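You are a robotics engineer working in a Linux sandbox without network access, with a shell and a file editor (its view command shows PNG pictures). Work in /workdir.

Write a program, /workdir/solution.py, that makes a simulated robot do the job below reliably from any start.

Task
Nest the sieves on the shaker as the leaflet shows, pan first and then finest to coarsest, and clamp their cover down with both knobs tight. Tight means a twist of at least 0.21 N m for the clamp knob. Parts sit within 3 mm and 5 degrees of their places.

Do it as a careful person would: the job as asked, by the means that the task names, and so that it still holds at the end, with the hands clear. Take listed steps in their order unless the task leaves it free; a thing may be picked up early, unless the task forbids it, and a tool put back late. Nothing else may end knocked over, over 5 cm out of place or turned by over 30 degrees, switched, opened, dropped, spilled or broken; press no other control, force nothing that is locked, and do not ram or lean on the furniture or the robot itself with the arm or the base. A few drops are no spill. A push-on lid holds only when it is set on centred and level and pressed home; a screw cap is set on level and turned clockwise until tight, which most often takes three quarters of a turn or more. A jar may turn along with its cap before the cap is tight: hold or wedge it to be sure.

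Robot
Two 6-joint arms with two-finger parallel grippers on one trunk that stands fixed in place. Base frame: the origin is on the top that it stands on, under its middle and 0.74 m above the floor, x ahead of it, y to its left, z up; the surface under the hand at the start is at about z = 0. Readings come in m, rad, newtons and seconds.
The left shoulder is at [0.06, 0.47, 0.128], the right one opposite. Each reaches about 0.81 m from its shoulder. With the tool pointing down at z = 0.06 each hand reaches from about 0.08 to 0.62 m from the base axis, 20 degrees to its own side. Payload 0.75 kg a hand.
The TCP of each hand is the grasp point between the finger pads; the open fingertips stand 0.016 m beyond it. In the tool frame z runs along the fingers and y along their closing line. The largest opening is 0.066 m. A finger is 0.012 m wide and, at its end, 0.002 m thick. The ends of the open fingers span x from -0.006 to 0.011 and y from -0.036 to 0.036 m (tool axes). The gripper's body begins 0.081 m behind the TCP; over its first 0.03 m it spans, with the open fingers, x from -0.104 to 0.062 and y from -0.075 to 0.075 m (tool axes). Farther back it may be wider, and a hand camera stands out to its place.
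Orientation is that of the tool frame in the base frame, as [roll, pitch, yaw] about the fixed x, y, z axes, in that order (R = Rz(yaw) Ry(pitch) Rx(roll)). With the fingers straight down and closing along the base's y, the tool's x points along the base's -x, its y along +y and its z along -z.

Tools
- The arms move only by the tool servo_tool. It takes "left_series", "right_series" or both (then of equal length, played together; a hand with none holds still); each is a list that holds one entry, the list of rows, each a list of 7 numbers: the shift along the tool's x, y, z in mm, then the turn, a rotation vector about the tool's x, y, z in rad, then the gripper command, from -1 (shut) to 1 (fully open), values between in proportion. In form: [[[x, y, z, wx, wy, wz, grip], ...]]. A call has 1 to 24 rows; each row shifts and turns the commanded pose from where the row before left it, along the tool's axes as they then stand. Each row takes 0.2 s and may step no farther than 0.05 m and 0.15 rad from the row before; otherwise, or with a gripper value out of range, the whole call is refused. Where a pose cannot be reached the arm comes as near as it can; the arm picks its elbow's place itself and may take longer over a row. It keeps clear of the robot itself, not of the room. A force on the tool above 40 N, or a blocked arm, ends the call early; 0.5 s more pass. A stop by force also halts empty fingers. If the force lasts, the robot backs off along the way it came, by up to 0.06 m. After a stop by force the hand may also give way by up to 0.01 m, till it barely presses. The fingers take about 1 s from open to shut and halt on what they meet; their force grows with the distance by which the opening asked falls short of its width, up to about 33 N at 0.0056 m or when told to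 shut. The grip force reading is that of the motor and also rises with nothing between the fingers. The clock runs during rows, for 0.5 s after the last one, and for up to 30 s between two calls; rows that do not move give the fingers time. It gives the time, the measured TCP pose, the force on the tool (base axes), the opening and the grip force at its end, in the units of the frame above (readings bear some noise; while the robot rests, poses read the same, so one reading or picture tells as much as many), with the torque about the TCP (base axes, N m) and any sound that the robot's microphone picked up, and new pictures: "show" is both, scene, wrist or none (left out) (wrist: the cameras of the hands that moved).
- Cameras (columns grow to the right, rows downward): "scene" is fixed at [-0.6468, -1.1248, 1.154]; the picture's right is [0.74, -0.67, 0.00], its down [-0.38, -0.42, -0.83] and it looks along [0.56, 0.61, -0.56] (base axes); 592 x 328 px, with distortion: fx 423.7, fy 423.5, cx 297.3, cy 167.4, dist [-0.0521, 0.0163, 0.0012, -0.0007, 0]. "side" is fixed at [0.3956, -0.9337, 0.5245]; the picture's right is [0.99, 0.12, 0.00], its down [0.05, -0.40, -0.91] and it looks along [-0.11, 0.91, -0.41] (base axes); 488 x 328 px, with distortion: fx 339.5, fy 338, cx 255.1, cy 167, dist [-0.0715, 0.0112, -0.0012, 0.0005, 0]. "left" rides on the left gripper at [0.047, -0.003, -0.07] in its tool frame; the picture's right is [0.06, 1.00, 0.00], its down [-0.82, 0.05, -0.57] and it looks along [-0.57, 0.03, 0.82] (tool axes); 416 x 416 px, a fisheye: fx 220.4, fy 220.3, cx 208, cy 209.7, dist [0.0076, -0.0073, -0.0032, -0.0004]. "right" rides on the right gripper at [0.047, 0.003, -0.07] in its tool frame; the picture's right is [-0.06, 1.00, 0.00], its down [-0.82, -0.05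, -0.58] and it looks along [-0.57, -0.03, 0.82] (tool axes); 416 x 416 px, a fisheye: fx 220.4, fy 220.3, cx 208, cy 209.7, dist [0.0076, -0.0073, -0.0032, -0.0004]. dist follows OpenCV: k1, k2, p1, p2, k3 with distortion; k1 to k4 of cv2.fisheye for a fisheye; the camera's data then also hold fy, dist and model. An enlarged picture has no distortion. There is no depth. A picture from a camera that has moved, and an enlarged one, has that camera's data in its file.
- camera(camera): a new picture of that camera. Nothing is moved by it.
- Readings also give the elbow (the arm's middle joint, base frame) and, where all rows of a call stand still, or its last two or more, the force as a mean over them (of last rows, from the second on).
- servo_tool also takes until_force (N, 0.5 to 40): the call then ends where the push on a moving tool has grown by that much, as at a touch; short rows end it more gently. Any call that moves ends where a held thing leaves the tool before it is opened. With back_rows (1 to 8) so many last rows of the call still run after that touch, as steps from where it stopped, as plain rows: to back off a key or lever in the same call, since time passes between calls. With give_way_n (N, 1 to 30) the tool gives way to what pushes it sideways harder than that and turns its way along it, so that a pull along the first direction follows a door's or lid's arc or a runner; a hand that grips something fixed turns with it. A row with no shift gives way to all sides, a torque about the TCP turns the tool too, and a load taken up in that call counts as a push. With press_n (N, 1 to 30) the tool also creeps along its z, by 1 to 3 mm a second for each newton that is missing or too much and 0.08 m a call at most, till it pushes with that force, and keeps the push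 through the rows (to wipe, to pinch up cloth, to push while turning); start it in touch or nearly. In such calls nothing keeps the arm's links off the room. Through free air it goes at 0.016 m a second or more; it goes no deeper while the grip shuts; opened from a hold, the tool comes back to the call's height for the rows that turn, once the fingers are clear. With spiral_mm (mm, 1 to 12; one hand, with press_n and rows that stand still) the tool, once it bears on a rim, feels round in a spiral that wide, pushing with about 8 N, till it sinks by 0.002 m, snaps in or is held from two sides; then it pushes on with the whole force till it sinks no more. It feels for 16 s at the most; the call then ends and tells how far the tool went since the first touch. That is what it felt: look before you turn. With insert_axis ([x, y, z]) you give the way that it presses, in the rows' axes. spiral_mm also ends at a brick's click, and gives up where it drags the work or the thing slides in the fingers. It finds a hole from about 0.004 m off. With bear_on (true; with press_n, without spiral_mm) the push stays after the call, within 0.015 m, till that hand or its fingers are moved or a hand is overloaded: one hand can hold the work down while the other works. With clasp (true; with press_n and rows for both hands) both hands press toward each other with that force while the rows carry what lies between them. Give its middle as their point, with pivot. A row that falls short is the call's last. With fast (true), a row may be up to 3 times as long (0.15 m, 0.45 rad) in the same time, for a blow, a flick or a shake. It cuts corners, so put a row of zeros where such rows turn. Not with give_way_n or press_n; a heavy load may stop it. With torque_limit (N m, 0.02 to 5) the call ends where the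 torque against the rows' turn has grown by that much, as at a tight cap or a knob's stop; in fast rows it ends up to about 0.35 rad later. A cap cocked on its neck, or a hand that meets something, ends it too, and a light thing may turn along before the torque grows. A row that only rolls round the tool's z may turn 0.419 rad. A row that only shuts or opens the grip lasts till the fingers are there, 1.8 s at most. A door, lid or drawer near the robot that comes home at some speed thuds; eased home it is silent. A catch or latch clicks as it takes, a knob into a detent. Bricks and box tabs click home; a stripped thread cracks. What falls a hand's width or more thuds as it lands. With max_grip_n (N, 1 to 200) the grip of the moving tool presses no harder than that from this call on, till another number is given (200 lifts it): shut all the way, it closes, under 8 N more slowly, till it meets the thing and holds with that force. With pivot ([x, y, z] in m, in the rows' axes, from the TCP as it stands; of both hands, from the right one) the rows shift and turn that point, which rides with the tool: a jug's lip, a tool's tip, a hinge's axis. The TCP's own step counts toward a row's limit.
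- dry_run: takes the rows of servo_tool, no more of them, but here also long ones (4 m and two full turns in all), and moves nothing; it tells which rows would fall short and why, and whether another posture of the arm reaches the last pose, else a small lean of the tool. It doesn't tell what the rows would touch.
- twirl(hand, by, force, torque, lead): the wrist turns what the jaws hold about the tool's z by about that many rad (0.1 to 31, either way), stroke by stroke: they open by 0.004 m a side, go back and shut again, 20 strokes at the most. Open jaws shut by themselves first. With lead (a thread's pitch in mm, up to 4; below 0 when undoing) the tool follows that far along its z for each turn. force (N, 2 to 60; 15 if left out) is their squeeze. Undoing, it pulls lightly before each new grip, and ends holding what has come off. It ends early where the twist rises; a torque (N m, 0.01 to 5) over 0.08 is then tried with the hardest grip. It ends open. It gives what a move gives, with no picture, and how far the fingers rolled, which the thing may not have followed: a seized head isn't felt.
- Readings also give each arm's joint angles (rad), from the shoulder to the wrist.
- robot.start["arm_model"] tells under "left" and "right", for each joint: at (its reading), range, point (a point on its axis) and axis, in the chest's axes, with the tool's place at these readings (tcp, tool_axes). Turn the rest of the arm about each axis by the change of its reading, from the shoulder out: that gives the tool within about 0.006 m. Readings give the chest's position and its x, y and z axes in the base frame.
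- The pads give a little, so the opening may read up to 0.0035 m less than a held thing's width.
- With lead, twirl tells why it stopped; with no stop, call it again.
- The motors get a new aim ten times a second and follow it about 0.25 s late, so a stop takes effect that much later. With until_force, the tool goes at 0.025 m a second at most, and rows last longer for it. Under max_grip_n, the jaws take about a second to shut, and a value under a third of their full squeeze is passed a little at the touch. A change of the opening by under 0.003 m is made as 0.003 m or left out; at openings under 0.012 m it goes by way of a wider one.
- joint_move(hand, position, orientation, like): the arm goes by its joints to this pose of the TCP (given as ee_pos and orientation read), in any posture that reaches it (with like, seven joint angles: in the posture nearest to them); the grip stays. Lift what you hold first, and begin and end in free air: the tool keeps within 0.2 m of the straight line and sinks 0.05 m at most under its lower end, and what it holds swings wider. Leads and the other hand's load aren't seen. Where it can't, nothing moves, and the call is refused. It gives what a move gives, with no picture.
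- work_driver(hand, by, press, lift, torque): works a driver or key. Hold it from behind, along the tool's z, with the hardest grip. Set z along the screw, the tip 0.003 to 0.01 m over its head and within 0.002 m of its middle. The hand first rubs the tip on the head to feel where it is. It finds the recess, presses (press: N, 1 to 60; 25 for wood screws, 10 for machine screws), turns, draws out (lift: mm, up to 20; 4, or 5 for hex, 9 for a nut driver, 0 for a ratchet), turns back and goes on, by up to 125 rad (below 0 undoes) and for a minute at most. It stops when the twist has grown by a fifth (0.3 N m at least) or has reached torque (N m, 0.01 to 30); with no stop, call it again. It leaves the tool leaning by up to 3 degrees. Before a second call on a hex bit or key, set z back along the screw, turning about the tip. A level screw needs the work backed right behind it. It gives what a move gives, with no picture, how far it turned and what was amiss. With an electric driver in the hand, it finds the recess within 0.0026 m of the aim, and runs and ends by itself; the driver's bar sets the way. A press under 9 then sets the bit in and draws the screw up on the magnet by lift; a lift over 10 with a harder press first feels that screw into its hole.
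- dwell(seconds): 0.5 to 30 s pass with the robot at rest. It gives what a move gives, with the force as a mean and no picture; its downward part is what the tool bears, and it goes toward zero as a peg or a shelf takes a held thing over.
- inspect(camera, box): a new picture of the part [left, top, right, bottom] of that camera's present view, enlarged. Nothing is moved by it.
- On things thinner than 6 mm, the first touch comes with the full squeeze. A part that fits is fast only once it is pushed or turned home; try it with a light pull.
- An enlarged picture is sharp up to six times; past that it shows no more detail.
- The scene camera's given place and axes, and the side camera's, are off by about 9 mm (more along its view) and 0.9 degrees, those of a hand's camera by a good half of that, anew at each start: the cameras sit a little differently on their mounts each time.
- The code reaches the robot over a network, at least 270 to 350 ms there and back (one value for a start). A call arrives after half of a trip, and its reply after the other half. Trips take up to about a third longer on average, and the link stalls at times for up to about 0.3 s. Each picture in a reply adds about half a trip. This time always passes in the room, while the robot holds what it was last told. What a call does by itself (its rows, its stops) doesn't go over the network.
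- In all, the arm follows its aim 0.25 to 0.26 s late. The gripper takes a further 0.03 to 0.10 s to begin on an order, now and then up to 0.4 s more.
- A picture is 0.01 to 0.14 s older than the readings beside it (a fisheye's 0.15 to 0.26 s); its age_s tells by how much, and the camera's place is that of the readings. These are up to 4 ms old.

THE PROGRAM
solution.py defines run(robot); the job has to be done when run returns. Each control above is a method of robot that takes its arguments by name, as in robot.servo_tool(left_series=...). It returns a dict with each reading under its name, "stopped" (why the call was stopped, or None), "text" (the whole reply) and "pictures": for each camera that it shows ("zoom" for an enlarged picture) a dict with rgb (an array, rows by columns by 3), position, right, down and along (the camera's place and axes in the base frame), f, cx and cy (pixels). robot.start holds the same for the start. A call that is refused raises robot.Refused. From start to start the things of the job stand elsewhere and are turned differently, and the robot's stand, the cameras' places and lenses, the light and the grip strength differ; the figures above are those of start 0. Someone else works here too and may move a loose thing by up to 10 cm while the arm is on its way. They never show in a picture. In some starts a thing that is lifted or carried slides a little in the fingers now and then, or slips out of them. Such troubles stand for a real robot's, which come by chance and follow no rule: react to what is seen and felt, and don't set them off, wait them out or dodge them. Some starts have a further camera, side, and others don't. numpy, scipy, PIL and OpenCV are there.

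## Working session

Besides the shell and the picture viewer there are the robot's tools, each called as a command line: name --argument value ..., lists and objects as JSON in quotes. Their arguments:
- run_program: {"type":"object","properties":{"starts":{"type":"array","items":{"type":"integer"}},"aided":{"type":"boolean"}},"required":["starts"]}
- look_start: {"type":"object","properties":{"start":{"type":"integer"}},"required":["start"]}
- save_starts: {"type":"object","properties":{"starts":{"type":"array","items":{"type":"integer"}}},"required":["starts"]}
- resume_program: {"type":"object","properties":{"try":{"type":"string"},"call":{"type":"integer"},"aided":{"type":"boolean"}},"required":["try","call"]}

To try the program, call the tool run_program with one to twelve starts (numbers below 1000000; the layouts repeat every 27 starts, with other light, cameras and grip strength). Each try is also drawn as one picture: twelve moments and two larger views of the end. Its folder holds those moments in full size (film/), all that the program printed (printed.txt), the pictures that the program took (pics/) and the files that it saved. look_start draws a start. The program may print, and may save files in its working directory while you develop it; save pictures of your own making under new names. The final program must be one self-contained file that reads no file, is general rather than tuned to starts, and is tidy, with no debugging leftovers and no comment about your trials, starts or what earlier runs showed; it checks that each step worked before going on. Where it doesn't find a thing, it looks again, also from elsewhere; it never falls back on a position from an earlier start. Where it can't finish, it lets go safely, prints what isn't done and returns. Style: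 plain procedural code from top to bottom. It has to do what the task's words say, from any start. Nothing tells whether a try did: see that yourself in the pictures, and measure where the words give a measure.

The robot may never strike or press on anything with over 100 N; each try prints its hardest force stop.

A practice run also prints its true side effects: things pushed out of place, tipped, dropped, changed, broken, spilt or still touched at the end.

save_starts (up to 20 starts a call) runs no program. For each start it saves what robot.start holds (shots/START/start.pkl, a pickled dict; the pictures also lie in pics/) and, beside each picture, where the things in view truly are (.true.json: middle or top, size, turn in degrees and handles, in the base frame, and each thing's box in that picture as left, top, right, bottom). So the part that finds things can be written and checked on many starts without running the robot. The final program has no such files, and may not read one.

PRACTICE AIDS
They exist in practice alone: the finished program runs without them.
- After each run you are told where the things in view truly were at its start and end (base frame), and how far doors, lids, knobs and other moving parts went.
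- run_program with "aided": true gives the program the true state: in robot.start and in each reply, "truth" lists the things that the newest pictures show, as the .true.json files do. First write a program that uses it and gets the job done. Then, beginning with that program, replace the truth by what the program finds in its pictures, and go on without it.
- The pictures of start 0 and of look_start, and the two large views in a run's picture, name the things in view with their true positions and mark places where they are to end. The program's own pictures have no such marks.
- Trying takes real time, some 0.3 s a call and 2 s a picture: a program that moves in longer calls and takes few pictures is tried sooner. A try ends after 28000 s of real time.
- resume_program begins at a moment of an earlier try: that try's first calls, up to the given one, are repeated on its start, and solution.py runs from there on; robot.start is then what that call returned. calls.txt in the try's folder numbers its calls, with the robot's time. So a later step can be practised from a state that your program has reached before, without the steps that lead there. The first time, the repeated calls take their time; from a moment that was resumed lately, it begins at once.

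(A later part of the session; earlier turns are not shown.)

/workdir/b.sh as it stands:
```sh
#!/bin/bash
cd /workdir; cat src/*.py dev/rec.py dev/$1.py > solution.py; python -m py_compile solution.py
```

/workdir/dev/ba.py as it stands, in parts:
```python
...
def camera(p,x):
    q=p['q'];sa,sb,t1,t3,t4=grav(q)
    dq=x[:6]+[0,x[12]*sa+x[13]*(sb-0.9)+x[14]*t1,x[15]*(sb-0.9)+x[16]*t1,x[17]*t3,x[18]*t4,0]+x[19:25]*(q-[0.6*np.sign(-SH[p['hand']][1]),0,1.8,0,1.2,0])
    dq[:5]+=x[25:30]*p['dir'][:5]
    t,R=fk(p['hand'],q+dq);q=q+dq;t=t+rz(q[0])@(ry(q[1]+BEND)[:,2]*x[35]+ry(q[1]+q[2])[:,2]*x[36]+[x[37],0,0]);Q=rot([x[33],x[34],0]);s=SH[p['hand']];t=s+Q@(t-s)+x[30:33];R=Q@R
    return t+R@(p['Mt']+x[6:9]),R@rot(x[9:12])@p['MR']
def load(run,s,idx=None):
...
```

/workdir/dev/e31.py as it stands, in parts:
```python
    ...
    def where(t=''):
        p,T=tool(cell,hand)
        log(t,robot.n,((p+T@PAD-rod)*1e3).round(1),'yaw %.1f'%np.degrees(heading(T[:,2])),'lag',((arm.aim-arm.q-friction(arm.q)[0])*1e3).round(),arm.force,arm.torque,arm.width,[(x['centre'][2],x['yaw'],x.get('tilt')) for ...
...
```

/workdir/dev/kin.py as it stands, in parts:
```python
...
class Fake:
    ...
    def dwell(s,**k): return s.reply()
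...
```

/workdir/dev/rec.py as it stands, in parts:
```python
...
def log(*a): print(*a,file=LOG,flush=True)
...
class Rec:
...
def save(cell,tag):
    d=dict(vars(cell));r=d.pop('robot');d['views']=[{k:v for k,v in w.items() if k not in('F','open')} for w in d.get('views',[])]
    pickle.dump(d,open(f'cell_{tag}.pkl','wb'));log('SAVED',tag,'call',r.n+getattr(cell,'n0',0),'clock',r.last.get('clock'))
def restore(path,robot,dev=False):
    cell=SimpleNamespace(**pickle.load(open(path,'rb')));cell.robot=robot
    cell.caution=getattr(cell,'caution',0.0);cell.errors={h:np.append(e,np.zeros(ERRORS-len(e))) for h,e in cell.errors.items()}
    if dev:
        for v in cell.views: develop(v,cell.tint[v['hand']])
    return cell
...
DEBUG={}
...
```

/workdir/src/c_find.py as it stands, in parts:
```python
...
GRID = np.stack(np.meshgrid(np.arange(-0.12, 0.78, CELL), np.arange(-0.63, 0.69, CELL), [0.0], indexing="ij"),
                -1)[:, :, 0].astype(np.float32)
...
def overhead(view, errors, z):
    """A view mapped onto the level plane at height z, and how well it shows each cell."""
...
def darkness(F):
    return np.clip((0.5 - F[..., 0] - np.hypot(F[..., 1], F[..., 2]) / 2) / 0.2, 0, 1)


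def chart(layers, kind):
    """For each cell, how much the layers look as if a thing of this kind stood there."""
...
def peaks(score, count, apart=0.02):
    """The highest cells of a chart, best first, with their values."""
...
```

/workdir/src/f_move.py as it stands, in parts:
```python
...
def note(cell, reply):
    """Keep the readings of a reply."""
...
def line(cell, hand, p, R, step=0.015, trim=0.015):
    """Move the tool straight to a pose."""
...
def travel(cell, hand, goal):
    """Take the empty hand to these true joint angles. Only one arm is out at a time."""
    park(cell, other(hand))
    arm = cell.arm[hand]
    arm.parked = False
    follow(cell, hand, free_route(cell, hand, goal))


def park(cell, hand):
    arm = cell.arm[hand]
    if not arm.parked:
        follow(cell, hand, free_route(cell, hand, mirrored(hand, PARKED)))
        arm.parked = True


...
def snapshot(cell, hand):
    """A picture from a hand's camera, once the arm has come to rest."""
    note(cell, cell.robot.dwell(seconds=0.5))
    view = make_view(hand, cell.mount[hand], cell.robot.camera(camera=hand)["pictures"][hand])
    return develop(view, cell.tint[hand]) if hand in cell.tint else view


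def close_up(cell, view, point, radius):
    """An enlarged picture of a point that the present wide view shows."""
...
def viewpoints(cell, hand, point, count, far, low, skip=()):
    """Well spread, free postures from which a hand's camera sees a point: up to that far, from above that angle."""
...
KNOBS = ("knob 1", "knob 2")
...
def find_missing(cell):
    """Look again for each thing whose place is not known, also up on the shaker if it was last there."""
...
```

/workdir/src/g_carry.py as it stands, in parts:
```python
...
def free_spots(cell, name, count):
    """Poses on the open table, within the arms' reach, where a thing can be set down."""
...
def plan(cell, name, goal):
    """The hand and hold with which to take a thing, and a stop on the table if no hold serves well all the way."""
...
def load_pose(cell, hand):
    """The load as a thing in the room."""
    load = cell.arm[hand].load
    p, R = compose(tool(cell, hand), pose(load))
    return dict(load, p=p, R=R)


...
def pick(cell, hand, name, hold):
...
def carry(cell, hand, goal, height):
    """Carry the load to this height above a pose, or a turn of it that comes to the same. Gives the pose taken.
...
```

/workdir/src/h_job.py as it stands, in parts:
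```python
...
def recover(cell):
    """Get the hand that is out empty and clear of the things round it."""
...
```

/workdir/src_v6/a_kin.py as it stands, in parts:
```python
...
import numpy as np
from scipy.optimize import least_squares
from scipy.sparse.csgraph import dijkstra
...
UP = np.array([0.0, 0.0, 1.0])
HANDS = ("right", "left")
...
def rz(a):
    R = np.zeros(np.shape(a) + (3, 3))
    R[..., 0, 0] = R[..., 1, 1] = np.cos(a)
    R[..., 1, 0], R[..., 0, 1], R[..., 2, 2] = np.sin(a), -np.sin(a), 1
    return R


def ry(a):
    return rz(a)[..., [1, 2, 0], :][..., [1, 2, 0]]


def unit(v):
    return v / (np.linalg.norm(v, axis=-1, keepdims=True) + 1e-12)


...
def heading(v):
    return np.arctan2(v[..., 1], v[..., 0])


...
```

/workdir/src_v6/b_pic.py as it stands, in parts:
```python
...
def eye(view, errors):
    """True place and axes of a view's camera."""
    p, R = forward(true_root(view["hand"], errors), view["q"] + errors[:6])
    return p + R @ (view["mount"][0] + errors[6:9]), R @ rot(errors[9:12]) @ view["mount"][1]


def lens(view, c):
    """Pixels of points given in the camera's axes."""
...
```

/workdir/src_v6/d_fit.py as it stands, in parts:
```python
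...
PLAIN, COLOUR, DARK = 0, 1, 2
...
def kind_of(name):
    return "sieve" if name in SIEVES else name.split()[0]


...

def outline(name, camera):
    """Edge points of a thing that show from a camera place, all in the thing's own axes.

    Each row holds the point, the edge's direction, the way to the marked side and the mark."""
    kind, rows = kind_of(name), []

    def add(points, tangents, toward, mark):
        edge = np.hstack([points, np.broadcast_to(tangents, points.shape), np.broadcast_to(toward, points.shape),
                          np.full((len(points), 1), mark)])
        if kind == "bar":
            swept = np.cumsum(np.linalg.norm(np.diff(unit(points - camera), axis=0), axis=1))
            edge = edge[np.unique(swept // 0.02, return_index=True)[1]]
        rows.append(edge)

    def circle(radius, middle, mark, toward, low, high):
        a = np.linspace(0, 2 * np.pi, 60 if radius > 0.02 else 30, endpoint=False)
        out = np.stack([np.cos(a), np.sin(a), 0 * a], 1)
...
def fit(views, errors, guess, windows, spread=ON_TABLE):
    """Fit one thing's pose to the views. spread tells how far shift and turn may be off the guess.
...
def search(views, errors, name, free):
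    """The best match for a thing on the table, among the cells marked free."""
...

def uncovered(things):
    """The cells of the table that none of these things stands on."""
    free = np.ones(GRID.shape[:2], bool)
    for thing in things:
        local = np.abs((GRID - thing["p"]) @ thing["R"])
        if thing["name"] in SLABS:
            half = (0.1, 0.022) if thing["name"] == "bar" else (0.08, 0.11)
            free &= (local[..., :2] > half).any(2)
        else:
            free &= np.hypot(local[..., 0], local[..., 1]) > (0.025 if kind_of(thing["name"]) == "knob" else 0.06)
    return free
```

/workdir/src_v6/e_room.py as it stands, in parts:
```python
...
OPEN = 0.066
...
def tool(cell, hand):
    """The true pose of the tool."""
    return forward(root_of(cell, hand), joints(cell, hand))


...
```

```bash
cd /workdir; grep "SAVED 9" runs/038_start{29,36,46,47}/log.txt; cat dev/x2.py; cat /tmp/a1.txt /tmp/a2.txt; python - <<'E'
import json,glob
f=glob.glob('/workdir/shots/*/pics/*scene*.true.json')[0]
print(json.load(open(f))[-2:] if isinstance(json.load(open(f)),list) else json.load(open(f)))
E
```

```text
runs/038_start29/log.txt:SAVED 9 call 347 clock None
runs/038_start36/log.txt:SAVED 9 call 323 clock None
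runs/038_start46/log.txt:SAVED 9 call 328 clock None
runs/038_start47/log.txt:SAVED 9 call 323 clock None
def strokes(cell,way,n,sign,limit,grip=True,step=np.radians(7.5)):
    hand,arm=way.hand,cell.arm[way.hand];a,b=(way.start,way.end)[::sign]
    for _ in range(n):
        arm.opening=GRIPS['knob'][1];follow(cell,hand,[arc(cell,way,present_yaw(cell,way),a)],0.036)
        idle=twist(cell,way);arm.opening=0 if grip else arm.opening;seen=[];stop=False
        for yaw in np.arange(a,b+sign*step/2,-sign*step):
            follow(cell,hand,[arc(cell,way,yaw,yaw-sign*step)],0.02,strict=False)
            t=[x for x in truth_of(cell) if 'knob' in x[0]]
            seen.append('%.2f(%d)'%(twist(cell,way),np.degrees(present_yaw(cell,way))))
            if abs(twist(cell,way))>limit: stop=True;break
        set_opening(cell,hand,GRIPS['knob'][1]);snapshot(cell,hand)
        log('@',way.name,'grip' if grip else 'dry',sign,'idle %.2f'%idle,' '.join(seen),truth_of(cell))
        if stop: return
def run(robot):
    robot=Rec(robot);cell=restore('../036_start39/cell_14.pkl',robot);note(cell,robot.start);cell.n0=0
    way=wrench(cell,'knob 1');reach_knob(cell,way);measure_gap(cell,way)
    strokes(cell,way,1,1,9,False)
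    strokes(cell,way,6,1,0.8)
    strokes(cell,way,2,1,1.6)
    strokes(cell,way,1,-1,9,False)
    strokes(cell,way,7,-1,1.6)
    strokes(cell,way,9,1,0.8)
    rise(cell,way.hand,0.025)
036_start27 px 1.6 2.4 prior 1.3 min match 0.57 sha 0.62/0.66 []
036_start28 px 1.3 2.9 prior 1.4 min match 0.53 sha 0.62/0.64 []
036_start32 px 1.8 3.4 prior 1.2 min match 0.53 sha 0.62/0.68 []
036_start33 px 1.2 2.0 prior 1.9 min match 0.55 sha 0.62/0.67 []
031_start12 px 2.7 4.8 prior 1.8 min match 0.53 sha 0.61/0.66 []
031_start13 px 1.6 2.3 prior 1.1 min match 0.59 sha 0.62/0.66 []
031_start15 px 0.6 1.3 prior 1.1 min match 0.54 sha 0.58/0.60 []
031_start17 px 1.6 3.3 prior 1.5 min match 0.51 sha 0.64/0.64 []
{'time_s': 0.0, 'things': [{'name': 'catch pan', 'centre': [0.515, -0.152, 0.015], 'size': [0.102, 0.102, 0.03], 'yaw': 122.0, 'tilt': 0, 'foot_top_z': [0.0, 0.03], 'box': [344, 210, 379, 242]}, {'name': 'nesting sieve', 'centre': [0.233, 0.548, 0.015], 'size': [0.102, 0.102, 0.03], 'yaw': 47.0, 'tilt': 0, 'foot_top_z': [0.0, 0.03], 'box': [323, 86, 345, 98]}, {'name': 'nesting sieve', 'centre': [0.271, -0.132, 0.015], 'size': [0.102, 0.102, 0.03], 'yaw': 60.0, 'tilt': 0, 'foot_top_z': [0.0, 0.03], 'box': [273, 186, 304, 214]}, {'name': 'nesting sieve', 'centre': [0.378, 0.278, 0.015], 'size': [0.102, 0.102, 0.03], 'yaw': 23.0, 'tilt': 0, 'foot_top_z': [0.0, 0.03], 'box': [338, 123, 364, 141]}, {'name': 'nesting sieve', 'centre': [0.299, -0.393, 0.015], 'size': [0.102, 0.102, 0.03], 'yaw': -6.0, 'tilt': 0, 'foot_top_z': [0.0, 0.03], 'box': [244, 253, 283, 292]}, {'name': 'nesting sieve', 'centre': [0.203, 0.226, 0.015], 'size': [0.102, 0.102, 0.03], 'yaw': -89.0, 'tilt': 0, 'foot_top_z': [0.0, 0.03], 'box': [295, 122, 318, 142]}, {'name': 'nest cover', 'centre': [0.426, 0.416, 0.015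], 'size': [0.102, 0.102, 0.029], 'yaw': 93.0, 'tilt': 0, 'foot_top_z': [0.0, 0.029], 'box': [357, 112, 381, 127]}, {'name': 'clamp bar', 'centre': [0.184, 0.082, 0.006], 'size': [0.192, 0.036, 0.012], 'yaw': 144.0, 'tilt': 0, 'foot_top_z': [0.0, 0.012], 'box': [271, 139, 306, 173]}, {'name': 'clamp knob', 'centre': [0.406, -0.163, 0.011], 'size': [0.03, 0.03, 0.021], 'yaw': -38.0, 'tilt': 0, 'foot_top_z': [0.0, 0.021], 'box': [321, 215, 330, 224]}, {'name': 'clamp knob', 'centre': [0.137, -0.149, 0.011], 'size': [0.03, 0.03, 0.021], 'yaw': -132.0, 'tilt': 0, 'foot_top_z': [0.0, 0.021], 'box': [245, 189, 254, 198]}]}
```

```bash
cd /workdir; cat > dev/x3.py <<'E'
def knob_truth(cell):
    return [x for x in cell.robot.camera(camera='scene').get('truth') or [] if 'knob' in x['name']]
def drop(cell,name,h):
    spot=min(free_spots(cell,name,30),key=lambda s:np.linalg.norm(s[0]-[0.28,0.25*np.sign(cell.things[name]['p'][1]),0]))
    hand,hold,stop=plan(cell,name,spot);pick(cell,hand,name,hold);arm=cell.arm[hand]
    carry(cell,hand,stop or spot,h)
    p,R=tool(cell,hand);at=load_pose(cell,hand)['p'];d=rz(cell.random.uniform(0,7))[:,0]*0.03
    arm.load=None;arm.opening=arm.sent=0.036
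    line(cell,hand,p+d,R,0.015,0)
    arm.opening=OPEN;park(cell,hand)
    t=min(knob_truth(cell),key=lambda x:np.linalg.norm((x['centre']-at)[:2]))
    log('@',name,h,at,t['centre'],t['tilt'],t['yaw'],'call',cell.robot.n)
    cell.things[name]=dict(name=name,p=np.array(t['centre'])*[1,1,0],R=np.eye(3))
    note(cell,cell.robot.dwell(seconds=0.5));save(cell,'d%d'%cell.robot.n)
    return t['tilt']<10
def run(robot):
    robot=Rec(robot);cell=restore('../038_start36/cell_9.pkl',robot);note(cell,robot.dwell(seconds=0.5));cell.n0=323
    for name in KNOBS:
        for h in (0.05,0.08,0.08,0.12,0.12,0.16,0.2,0.25):
            try:
                if not drop(cell,name,h): break
            except Trouble as e: log('TROUBLE',e);recover(cell);find_missing(cell)
E
./b.sh x3
```

```text
(no output)
```

resume_program --try "038_start36" --call 323 --aided true

```text
start 36: the program ran to its end; ended at 694 s after 47 calls; force stops 0; side effects: none; picture: runs/039_start36/film.png
truly, at the start (base frame, m): catch pan middle [0.582, -0.299, 0.015], turned 162.0 degrees; nesting sieve middle [0.233, 0.464, 0.015], turned 145.0 degrees; nesting sieve middle [0.282, -0.218, 0.015], turned 16.0 degrees; nesting sieve middle [0.406, 0.288, 0.015], turned 72.0 degrees; nesting sieve middle [0.297, -0.394, 0.015], turned 177.0 degrees; nesting sieve middle [0.239, 0.29, 0.015], turned 168.0 degrees; nest cover middle [0.474, 0.468, 0.015], turned 98.0 degrees; clamp bar middle [0.164, -0.009, 0.006], turned -108.0 degrees; clamp knob middle [0.302, 0.044, 0.011], turned -4.0 degrees; clamp knob middle [0.326, -0.061, 0.011], turned 27.0 degrees; leaflet middle [0.656, 0.373, 0.133], turned -88.0 degrees
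truly, at the end (base frame, m): catch pan middle [0.435, 0.09, 0.082], turned -140.0 degrees; nesting sieve middle [0.436, 0.091, 0.104], turned 22.0 degrees; nesting sieve middle [0.435, 0.091, 0.126], turned -84.0 degrees; nesting sieve middle [0.435, 0.091, 0.148], turned 102.0 degrees; nesting sieve middle [0.435, 0.09, 0.17], turned -99.0 degrees; nesting sieve middle [0.435, 0.09, 0.192], turned 79.0 degrees; nest cover middle [0.435, 0.09, 0.217], turned 50.0 degrees; clamp bar middle [0.434, 0.091, 0.217], turned -90.0 degrees; clamp knob middle [0.291, 0.259, 0.013], turned -55.0 degrees; clamp knob middle [0.396, -0.274, 0.014], turned -152.0 degrees; leaflet middle [0.656, 0.373, 0.133], turned -88.0 degrees
```

```bash
cd /workdir; grep -E "^@|TROUBLE|SOUND|SAVED" runs/039*/log.txt | cut -c1-200
```

```text
@ knob 1 0.05 [ 0.2961 -0.2305  0.0491] [0.294, -0.23, 0.011] 0 19.0 call 16
SAVED d17 call 340 clock 641.4
@ knob 1 0.08 [ 0.3152 -0.2374  0.081 ] [0.396, -0.274, 0.014] 90 -152.0 call 31
SAVED d32 call 355 clock 666.1
@ knob 2 0.05 [0.3128 0.2508 0.049 ] [0.291, 0.259, 0.013] 47 -55.0 call 46
SAVED d47 call 370 clock 693.6
```

```bash
cd /workdir; cat > dev/x4.py <<'E'
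def run(robot):
    robot=Rec(robot);cell=restore('../039_start36/cell_d47.pkl',robot);note(cell,robot.dwell(seconds=0.5));cell.n0=370
    out={}
    for name,hand in zip(KNOBS,HANDS):
        p=cell.things[name]['p'];V=[]
        for q in list(viewpoints(cell,hand,p+0.02*UP,2,0.33,0.7))+list(viewpoints(cell,hand,p+0.01*UP,4,0.22,0.5,[name])):
            travel(cell,hand,q);v=snapshot(cell,hand);V+=[v,close_up(cell,v,p+0.012*UP,0.03)]
        out[name]=V,p
    pickle.dump((out,cell.errors),open('tumbled.pkl','wb'))
    ims=[cv2.resize(v['rgb'],(270,270)) for n in KNOBS for v in out[n][0][1::2]]
    cv2.imwrite('sheet.png',np.vstack([np.hstack(ims[:6]),np.hstack(ims[6:])])[...,::-1])
E
./b.sh x4; tail -3 runs/039_start36/calls.txt
```

```text
368 691.8 s servo_tool
369 692.1 s camera
370 693.6 s dwell
```

resume_program --try "039_start36" --call 370 --aided true

```text
start 36: the program ran to its end; ended at 836 s after 63 calls; force stops 0; side effects: none; picture: runs/040_start36/film.png
truly, at the start (base frame, m): catch pan middle [0.582, -0.299, 0.015], turned 162.0 degrees; nesting sieve middle [0.233, 0.464, 0.015], turned 145.0 degrees; nesting sieve middle [0.282, -0.218, 0.015], turned 16.0 degrees; nesting sieve middle [0.406, 0.288, 0.015], turned 72.0 degrees; nesting sieve middle [0.297, -0.394, 0.015], turned 177.0 degrees; nesting sieve middle [0.239, 0.29, 0.015], turned 168.0 degrees; nest cover middle [0.474, 0.468, 0.015], turned 98.0 degrees; clamp bar middle [0.164, -0.009, 0.006], turned -108.0 degrees; clamp knob middle [0.302, 0.044, 0.011], turned -4.0 degrees; clamp knob middle [0.326, -0.061, 0.011], turned 27.0 degrees; leaflet middle [0.656, 0.373, 0.133], turned -88.0 degrees
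truly, at the end (base frame, m): catch pan middle [0.435, 0.09, 0.082], turned -140.0 degrees; nesting sieve middle [0.436, 0.091, 0.104], turned 22.0 degrees; nesting sieve middle [0.435, 0.091, 0.126], turned -84.0 degrees; nesting sieve middle [0.435, 0.091, 0.148], turned 102.0 degrees; nesting sieve middle [0.435, 0.09, 0.17], turned -99.0 degrees; nesting sieve middle [0.435, 0.09, 0.192], turned 79.0 degrees; nest cover middle [0.435, 0.09, 0.217], turned 50.0 degrees; clamp bar middle [0.434, 0.091, 0.217], turned -90.0 degrees; clamp knob middle [0.291, 0.259, 0.013], turned -55.0 degrees; clamp knob middle [0.396, -0.274, 0.014], turned -152.0 degrees; leaflet middle [0.656, 0.373, 0.133], turned -88.0 degrees; lab stool middle [0.25, 0.3, -0.437], turned 105.0 degrees
```

View /workdir/runs/040_start36/sheet.png

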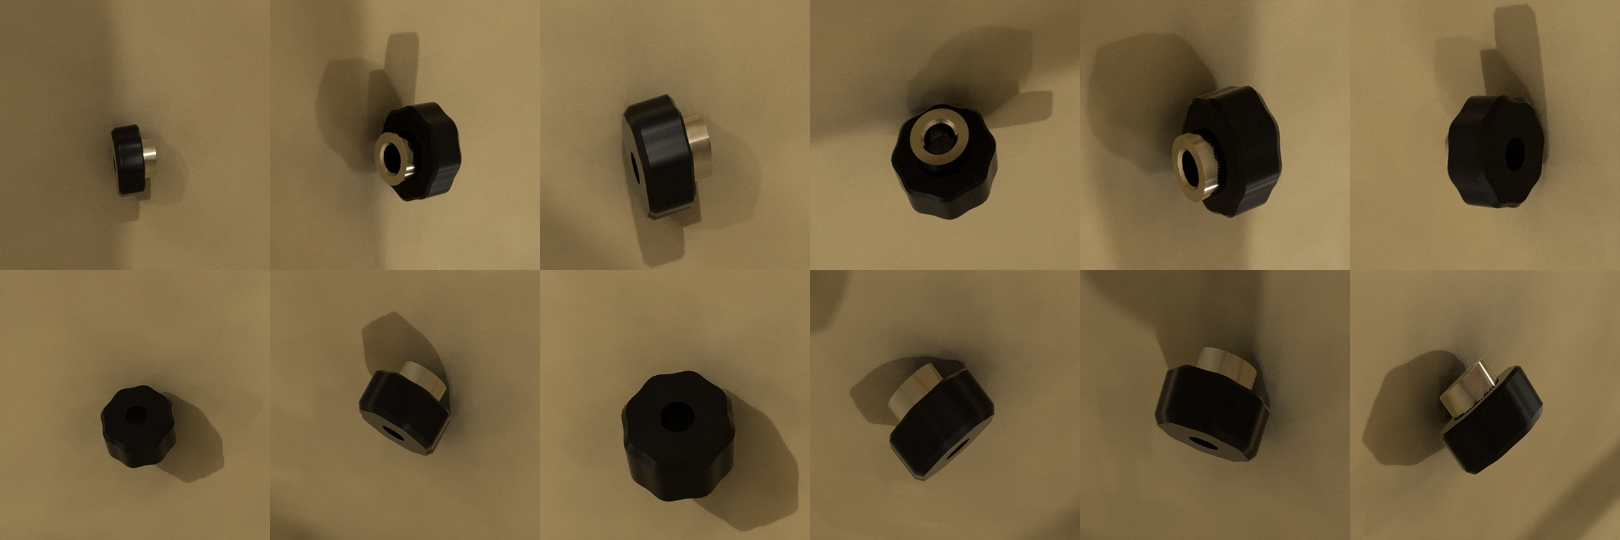

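```bash
cd /workdir; python - <<'E'
p='src/a_kin.py';s=open(p).read()
s=s.replace("from scipy.optimize import least_squares","from scipy.optimize import least_squares, minimize")
open(p,'w').write(s)
p='src/d_fit.py';s=open(p).read()
s=s.replace('''def uncovered(things):''','''HEAD = np.array([0, 0, 0.0145])
# The ways in which a knob comes to rest: how far it is tipped, and how high the middle of its head then is.
RESTS = [(0.0, 0.0145), (np.pi / 4, 0.016), (np.pi / 2, 0.014), (np.pi, 0.0065)]


def overlap(sights, middle, R):
    """How well a knob with its black head here and its bright hub along these axes explains what is dark."""
    ring, shares = rz(np.linspace(0, 2 * np.pi, 24))[..., 0], []
    for view, place, axes, dark in sights:
        drawn = np.zeros_like(dark)
        for radius, ends, shade in ((0.0142, (-0.0062, 0.0062), 1), (0.0083, (-0.0145, -0.0065), 0)):
            if shade or (place - middle) @ R[:, 2] < ends[1]:
                points = middle + np.vstack([ring * radius + z * UP for z in ends]) @ R.T
                hull = cv2.convexHull(lens(view, (points - place) @ axes).clip(-2000, 2000).astype(np.int32))
                cv2.fillConvexPoly(drawn, hull, shade)
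        shares.append(cv2.countNonZero(drawn & dark) / (cv2.countNonZero(drawn | dark) + 1))
    return np.mean(shares)


def fit_resting(views, errors, name, spot):
    """The pose of a knob near a spot on the table, whichever way up it lies."""
    sights = [(v, *eye(v, errors[v["hand"]]), np.uint8(darkness(v["F"]) * v["open"] > 0.4)) for v in views]
    found = []
    for tip, height in RESTS:
        def lying(x):
            return np.array([*spot[:2] + 0.01 * x[:2], height]), rz(x[2]) @ ry(-tip)

        for yaw in np.arange(6 if np.sin(tip) > 0.1 else 1):
            simplex = np.vstack([np.zeros(3), 0.6 * np.eye(3)]) + [0, 0, yaw]
            best = minimize(lambda x: -overlap(sights, *lying(x)), simplex[0], method="Nelder-Mead",
                            options=dict(initial_simplex=simplex, maxfev=90))
            middle, R = lying(best.x)
            found.append(dict(name=name, p=middle - R @ HEAD, R=R, match=-best.fun))
    log("   rests", [round(t["match"], 2) for t in found])
    return max(found, key=lambda t: t["match"])


def uncovered(things):''')
open(p,'w').write(s)
E
cd dev; cat > t72.py <<'E'
exec(open('/workdir/dev/env.py').read())
import itertools
out,errors=pickle.load(open('../runs/040_start36/tumbled.pkl','rb'))
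cell=restore('../runs/039_start36/cell_d47.pkl',None)
for name,(V,p) in out.items():
    others=[t for n,t in cell.things.items() if n!=name]
    free=uncovered(others)&(np.linalg.norm(GRID-p,axis=2)<0.17)
    t=search(V[0:4:2],errors,name,free);print(name,p,t['p'],t['likeness'],t['match'],peaks(chart([overhead(v,errors[v['hand']],0.014) for v in V[0:4:2]],'knob')*free,3))
    Z=V[5::2]
    for c in [(0,1,2,3),(0,1,2),(0,1),(2,3)]:
        t0=time.time();r=fit_resting([Z[i] for i in c],errors,name,t['p']);print(c,r['p']+r['R']@[0,0,0.0105],np.degrees([np.arccos(r['R'][2,2]),heading(r['R'][:,0])]),'%.2f'%r['match'],'%.1fs'%(time.time()-t0))
E
python t72.py
```

```text
knob 1 [ 0.396 -0.274  0.   ] [ 0.3981 -0.2787 -0.    ] 0.6481695 0.4541671687523251 [(array([ 0.399, -0.279,  0.   ]), np.float32(0.6481695)), (array([ 0.408, -0.261,  0.   ]), np.float32(0.13349825)), (array([ 0.39 , -0.297,  0.   ]), np.float32(0.06684818))]
   rests [np.float64(0.64), np.float64(0.54), np.float64(0.62), np.float64(0.62), np.float64(0.62), np.float64(0.62), np.float64(0.55), np.float64(0.66), np.float64(0.71), np.float64(0.71), np.float64(0.71), np.float64(0.66), np.float64(0.66), np.float64(0.34)]
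(0, 1, 2, 3) [ 0.396  -0.2744  0.014 ] [ 90.     120.2278] 0.71 0.4s
   rests [np.float64(0.57), np.float64(0.57), np.float64(0.54), np.float64(0.53), np.float64(0.58), np.float64(0.58), np.float64(0.58), np.float64(0.69), np.float64(0.66), np.float64(0.66), np.float64(0.66), np.float64(0.69), np.float64(0.69), np.float64(0.34)]
(0, 1, 2) [ 0.4    -0.2815  0.014 ] [ 90.     -61.0228] 0.69 0.3s
   rests [np.float64(0.52), np.float64(0.56), np.float64(0.47), np.float64(0.48), np.float64(0.56), np.float64(0.56), np.float64(0.56), np.float64(0.67), np.float64(0.63), np.float64(0.62), np.float64(0.63), np.float64(0.67), np.float64(0.67), np.float64(0.33)]
(0, 1) [ 0.4001 -0.2816  0.014 ] [ 90.     -61.6755] 0.67 0.2s
   rests [np.float64(0.78), np.float64(0.79), np.float64(0.79), np.float64(0.79), np.float64(0.79), np.float64(0.74), np.float64(0.58), np.float64(0.66), np.float64(0.8), np.float64(0.8), np.float64(0.73), np.float64(0.66), np.float64(0.66), np.float64(0.41)]
(2, 3) [ 0.3961 -0.2749  0.014 ] [ 90.     122.2974] 0.80 0.2s
knob 2 [0.291 0.259 0.   ] [ 0.2933  0.2588 -0.    ] 0.8106088 0.5520614269230265 [(array([0.294, 0.258, 0.   ]), np.float32(0.8106088)), (array([0.429, 0.207, 0.   ]), np.float32(0.16905096)), (array([0.303, 0.276, 0.   ]), np.float32(0.12790671))]
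   rests [np.float64(0.63), np.float64(0.75), np.float64(0.58), np.float64(0.59), np.float64(0.59), np.float64(0.75), np.float64(0.75), np.float64(0.59), np.float64(0.59), np.float64(0.59), np.float64(0.59), np.float64(0.58), np.float64(0.58), np.float64(0.32)]
(0, 1, 2, 3) [0.2965 0.2576 0.0132] [ 45.     -24.7417] 0.75 0.4s
   rests [np.float64(0.67), np.float64(0.76), np.float64(0.62), np.float64(0.63), np.float64(0.63), np.float64(0.76), np.float64(0.75), np.float64(0.58), np.float64(0.58), np.float64(0.61), np.float64(0.61), np.float64(0.6), np.float64(0.6), np.float64(0.39)]
(0, 1, 2) [0.2962 0.2571 0.0132] [ 45.     -24.1599] 0.76 0.3s
   rests [np.float64(0.74), np.float64(0.81), np.float64(0.81), np.float64(0.68), np.float64(0.68), np.float64(0.81), np.float64(0.81), np.float64(0.59), np.float64(0.59), np.float64(0.61), np.float64(0.61), np.float64(0.62), np.float64(0.62), np.float64(0.4)]
(0, 1) [0.2967 0.2581 0.0132] [ 45.     -24.2451] 0.81 0.2s
   rests [np.float64(0.54), np.float64(0.69), np.float64(0.5), np.float64(0.5), np.float64(0.5), np.float64(0.69), np.float64(0.69), np.float64(0.57), np.float64(0.58), np.float64(0.58), np.float64(0.58), np.float64(0.58), np.float64(0.57), np.float64(0.37)]
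(2, 3) [0.2964 0.2573 0.0132] [ 45.     -24.0951] 0.69 0.3s
```

```bash
cd /workdir/dev; cat > t73.py <<'E'
exec(open('/workdir/dev/env.py').read())
out,errors=pickle.load(open('../runs/040_start36/tumbled.pkl','rb'))
rows=[]
for name,(V,p) in out.items():
    Z=V[5::2];r=fit_resting(Z,errors,name,p);ims=[]
    for v in Z:
        im=v['rgb'].copy();d=darkness(v['F'])*v['open']>0.4;im[d]=im[d]*0.5+[0,0,127]
        place,axes=eye(v,errors[v['hand']]);ring=rz(np.linspace(0,2*np.pi,40))[...,0]
        for rad,z in((0.0142,0.0083),(0.0142,0.0207),(0.0083,0)):
            for u in lens(v,(r['p']+(ring*rad+z*UP)@r['R'].T-place)@axes): cv2.circle(im,tuple(np.int32(u)),2,(0,255,0),-1)
        ims.append(cv2.resize(im,(380,380)))
    rows.append(np.hstack(ims));print(v['rgb'].shape)
cv2.imwrite('/workdir/v/a.png',np.vstack(rows)[...,::-1])
E
python t73.py | tail -1
```

```text
(416, 416, 3)
```

View /workdir/v/a.png

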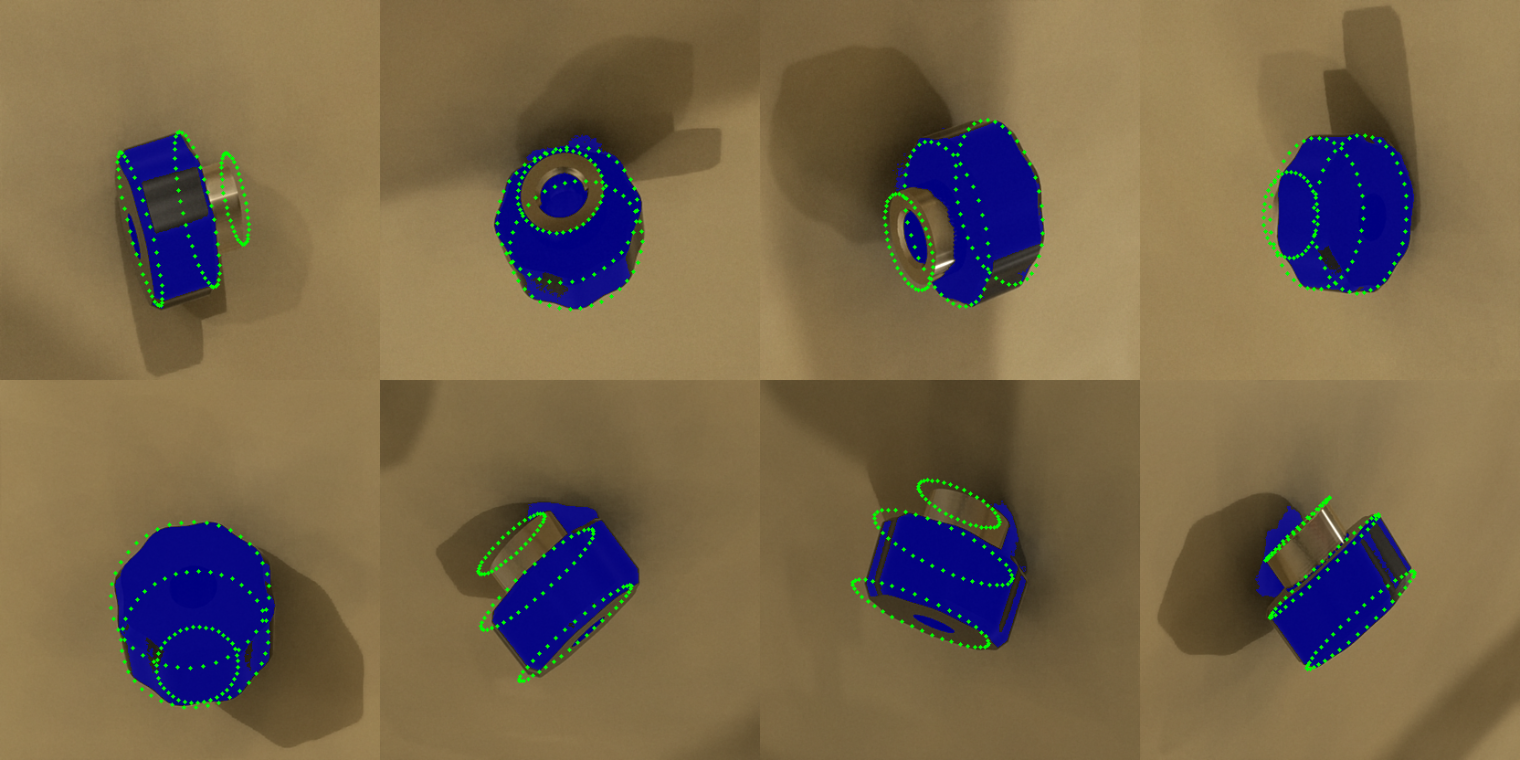

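```bash
cd /workdir/dev; cat > t74.py <<'E'
exec(open('/workdir/dev/env.py').read())
out,errors=pickle.load(open('../runs/040_start36/tumbled.pkl','rb'))
Z=out['knob 1'][0][5::2]+out['knob 2'][0][7::2];rows=[[],[],[]]
for v in Z:
    F=v['F'];c=(F[...,2]-F[...,1])/(F[...,0]+0.1)
    m=np.clip(0.5+4*(0.33-F[...,0])+3*c,0,1)
    for r,x in zip(rows,(F[...,0],0.5+c,m)): r.append(cv2.resize(np.uint8(np.clip(x,0,1)*255),(230,230)))
cv2.imwrite('/workdir/v/a.png',np.vstack([np.hstack(r) for r in rows]))
E
python t74.py | tail -1
```

```text
(no output)
```

View /workdir/v/a.png

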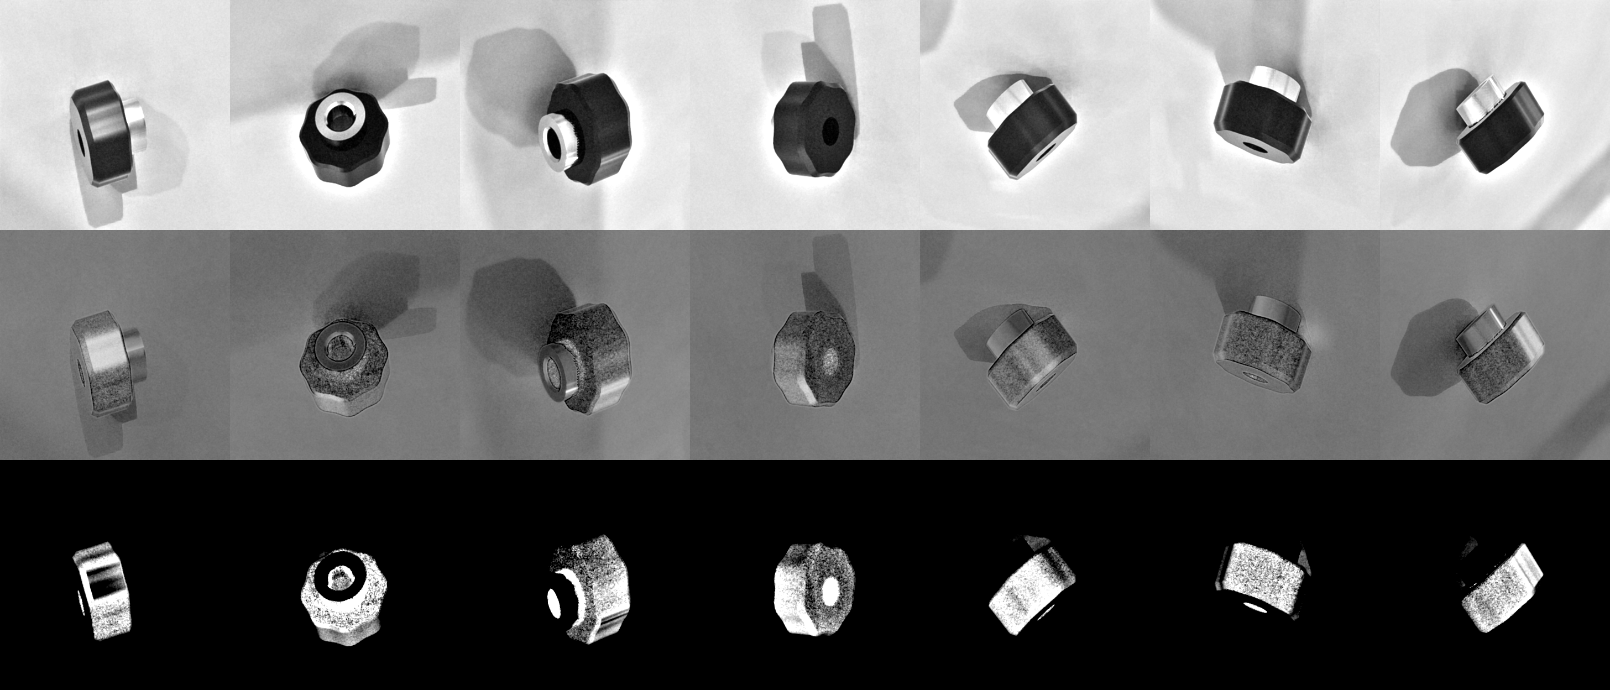

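```bash
cd /workdir; python - <<'E'
p='src/a_kin.py';s=open(p).read()
s=s.replace("from scipy.optimize import least_squares, minimize","from scipy.optimize import least_squares")
open(p,'w').write(s)
p='src/d_fit.py';s=open(p).read()
i,j=s.index('def overlap'),s.index('def uncovered')
s=s[:i]+'''def fit_resting(views, errors, name, spot):
    """The pose of a knob near a spot on the table, whichever way up it lies."""
    found, spread = [], np.diag([0.004, 0.004, 0.0005, 0.01, 0.01, 0.3])
    for tip, height in RESTS:
        for yaw in np.arange(0, 2 * np.pi, 0.4):
            R = rz(yaw) @ ry(-tip)
            guess = dict(name="tumbled", p=np.append(spot[:2], height) - R @ HEAD, R=R)
            if np.sin(tip) < 0.1:
                guess["p"] += rz(yaw) @ [0.003, 0, 0]
            found.append(dict(fit(views, errors, guess, [7, 5, 4, 3, 2, 2], spread), name=name, tip=tip))
    log("   rests", [np.round([t["match"] for t in found if t["tip"] == tip], 2).max().item() for tip, _ in RESTS])
    DEBUG["rests"] = found
    return max(found, key=lambda t: t["match"])


'''+s[j:]
s=s.replace('''def outline(name, camera):''','''def tumbled_outline(camera):
    """The outline of a knob's black head and bright hub from any side, in rows like those of outline."""
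    out, rows = rz(np.linspace(0, 2 * np.pi, 30, endpoint=False))[..., 0], []
    # Radius, height, mark, the way to the marked side (outward, upward), and whether it shows only against the table.
    for radius, z, mark, toward, rim in ((14.2, 20, DARK, (-1, -1), 1), (14.2, 8.7, DARK, (-1, 1), 1),
                                         (8.3, 8, DARK, (1, 1), 0), (8.3, 0, PLAIN, (1, 0), 0), (4.2, 0, DARK, (-1, 0), 0)):
        rows += [[*(way * radius + UP * z), *np.cross(UP, way), *(way * toward[0] + UP * toward[1]), mark, rim] for way in out]
    for side in np.outer((1, -1), unit(np.cross(UP, camera))):
        for radius, heights, mark in ((14.2, range(10, 20, 2), DARK), (8.3, range(1, 8, 2), PLAIN)):
            rows += [[*(side * radius + UP * z), *UP, *-side, mark, 0] for z in heights]
    rows = np.array(rows)
    steps = np.arange(-30, 30.5, 1.0)
    ray = rows[:, None, :3] + unit(camera * 1000 - rows[:, :3])[:, None] * steps[:, None]
    r, z = np.hypot(ray[..., 0], ray[..., 1]), ray[..., 2]
    inside = (r < np.where(z > 9, 13.7, 7.8)) & (z > 0.4) & (z < 19.6)
    hidden = (inside & ((steps > 0) | (rows[:, 10:] > 0))).any(1)
    return rows[~hidden, :10] / ([1000] * 3 + [1] * 7)


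def outline(name, camera):''')
s=s.replace('''    kind, rows = kind_of(name), []

    def add(''','''    kind, rows = kind_of(name), []
    if kind == "tumbled":
        return tumbled_outline(camera)

    def add(''')
open(p,'w').write(s)
E
cd dev; cat >> t72.py <<'E'
    r=fit_resting(Z,errors,name,t['p']);F=DEBUG['rests']
    print('reverse', max(x['match'] for x in F if x['R'][:,2]@r['R'][:,2]<0 and x['tip']==r['tip'] or x['R'][:2,2]@r['R'][:2,2]<0))
    IM=globals().get('IM',[]);IM.append(np.hstack([cv2.resize(drawn(v,errors,[dict(r,name='tumbled')],1,2),(380,380)) for v in Z]))
cv2.imwrite('/workdir/v/a.png',np.vstack(IM)[...,::-1])
E
python t72.py
```

```text
knob 1 [ 0.396 -0.274  0.   ] [ 0.3981 -0.2787 -0.    ] 0.6481695 0.4541671687523251 [(array([ 0.399, -0.279,  0.   ]), np.float32(0.6481695)), (array([ 0.408, -0.261,  0.   ]), np.float32(0.13349825)), (array([ 0.39 , -0.297,  0.   ]), np.float32(0.06684818))]
   rests [0.54, 0.53, 0.7, 0.35]
(0, 1, 2, 3) [ 0.3967 -0.2756  0.0136] [90.0773 -8.608 ] 0.70 8.3s
   rests [0.5, 0.56, 0.69, 0.35]
(0, 1, 2) [ 0.3966 -0.2755  0.0137] [ 90.464 -49.016] 0.69 6.1s
   rests [0.53, 0.59, 0.71, 0.37]
(0, 1) [ 0.3964 -0.275   0.0138] [ 90.8264 -59.857 ] 0.71 4.4s
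   rests [0.6, 0.67, 0.68, 0.37]
(2, 3) [ 0.3968 -0.2758  0.0137] [ 89.0332 112.7928] 0.68 4.2s
   rests [0.54, 0.53, 0.7, 0.35]
reverse 0.5434589534833913
knob 2 [0.291 0.259 0.   ] [ 0.2933  0.2588 -0.    ] 0.8106088 0.5520614269230265 [(array([0.294, 0.258, 0.   ]), np.float32(0.8106088)), (array([0.429, 0.207, 0.   ]), np.float32(0.16905096)), (array([0.303, 0.276, 0.   ]), np.float32(0.12790671))]
   rests [0.44, 0.66, 0.41, 0.35]
(0, 1, 2, 3) [0.2951 0.2575 0.0119] [ 44.8583 -24.5787] 0.66 8.9s
   rests [0.45, 0.61, 0.41, 0.36]
(0, 1, 2) [0.2949 0.2577 0.0118] [ 44.7351 -22.5103] 0.61 6.7s
   rests [0.47, 0.58, 0.41, 0.34]
(0, 1) [0.2962 0.2578 0.0119] [ 45.477  -27.5851] 0.58 5.1s
   rests [0.44, 0.74, 0.42, 0.35]
(2, 3) [0.2947 0.2573 0.0117] [ 44.6269 -23.9253] 0.74 4.9s
   rests [0.44, 0.66, 0.41, 0.35]
reverse 0.42097496298267034
```

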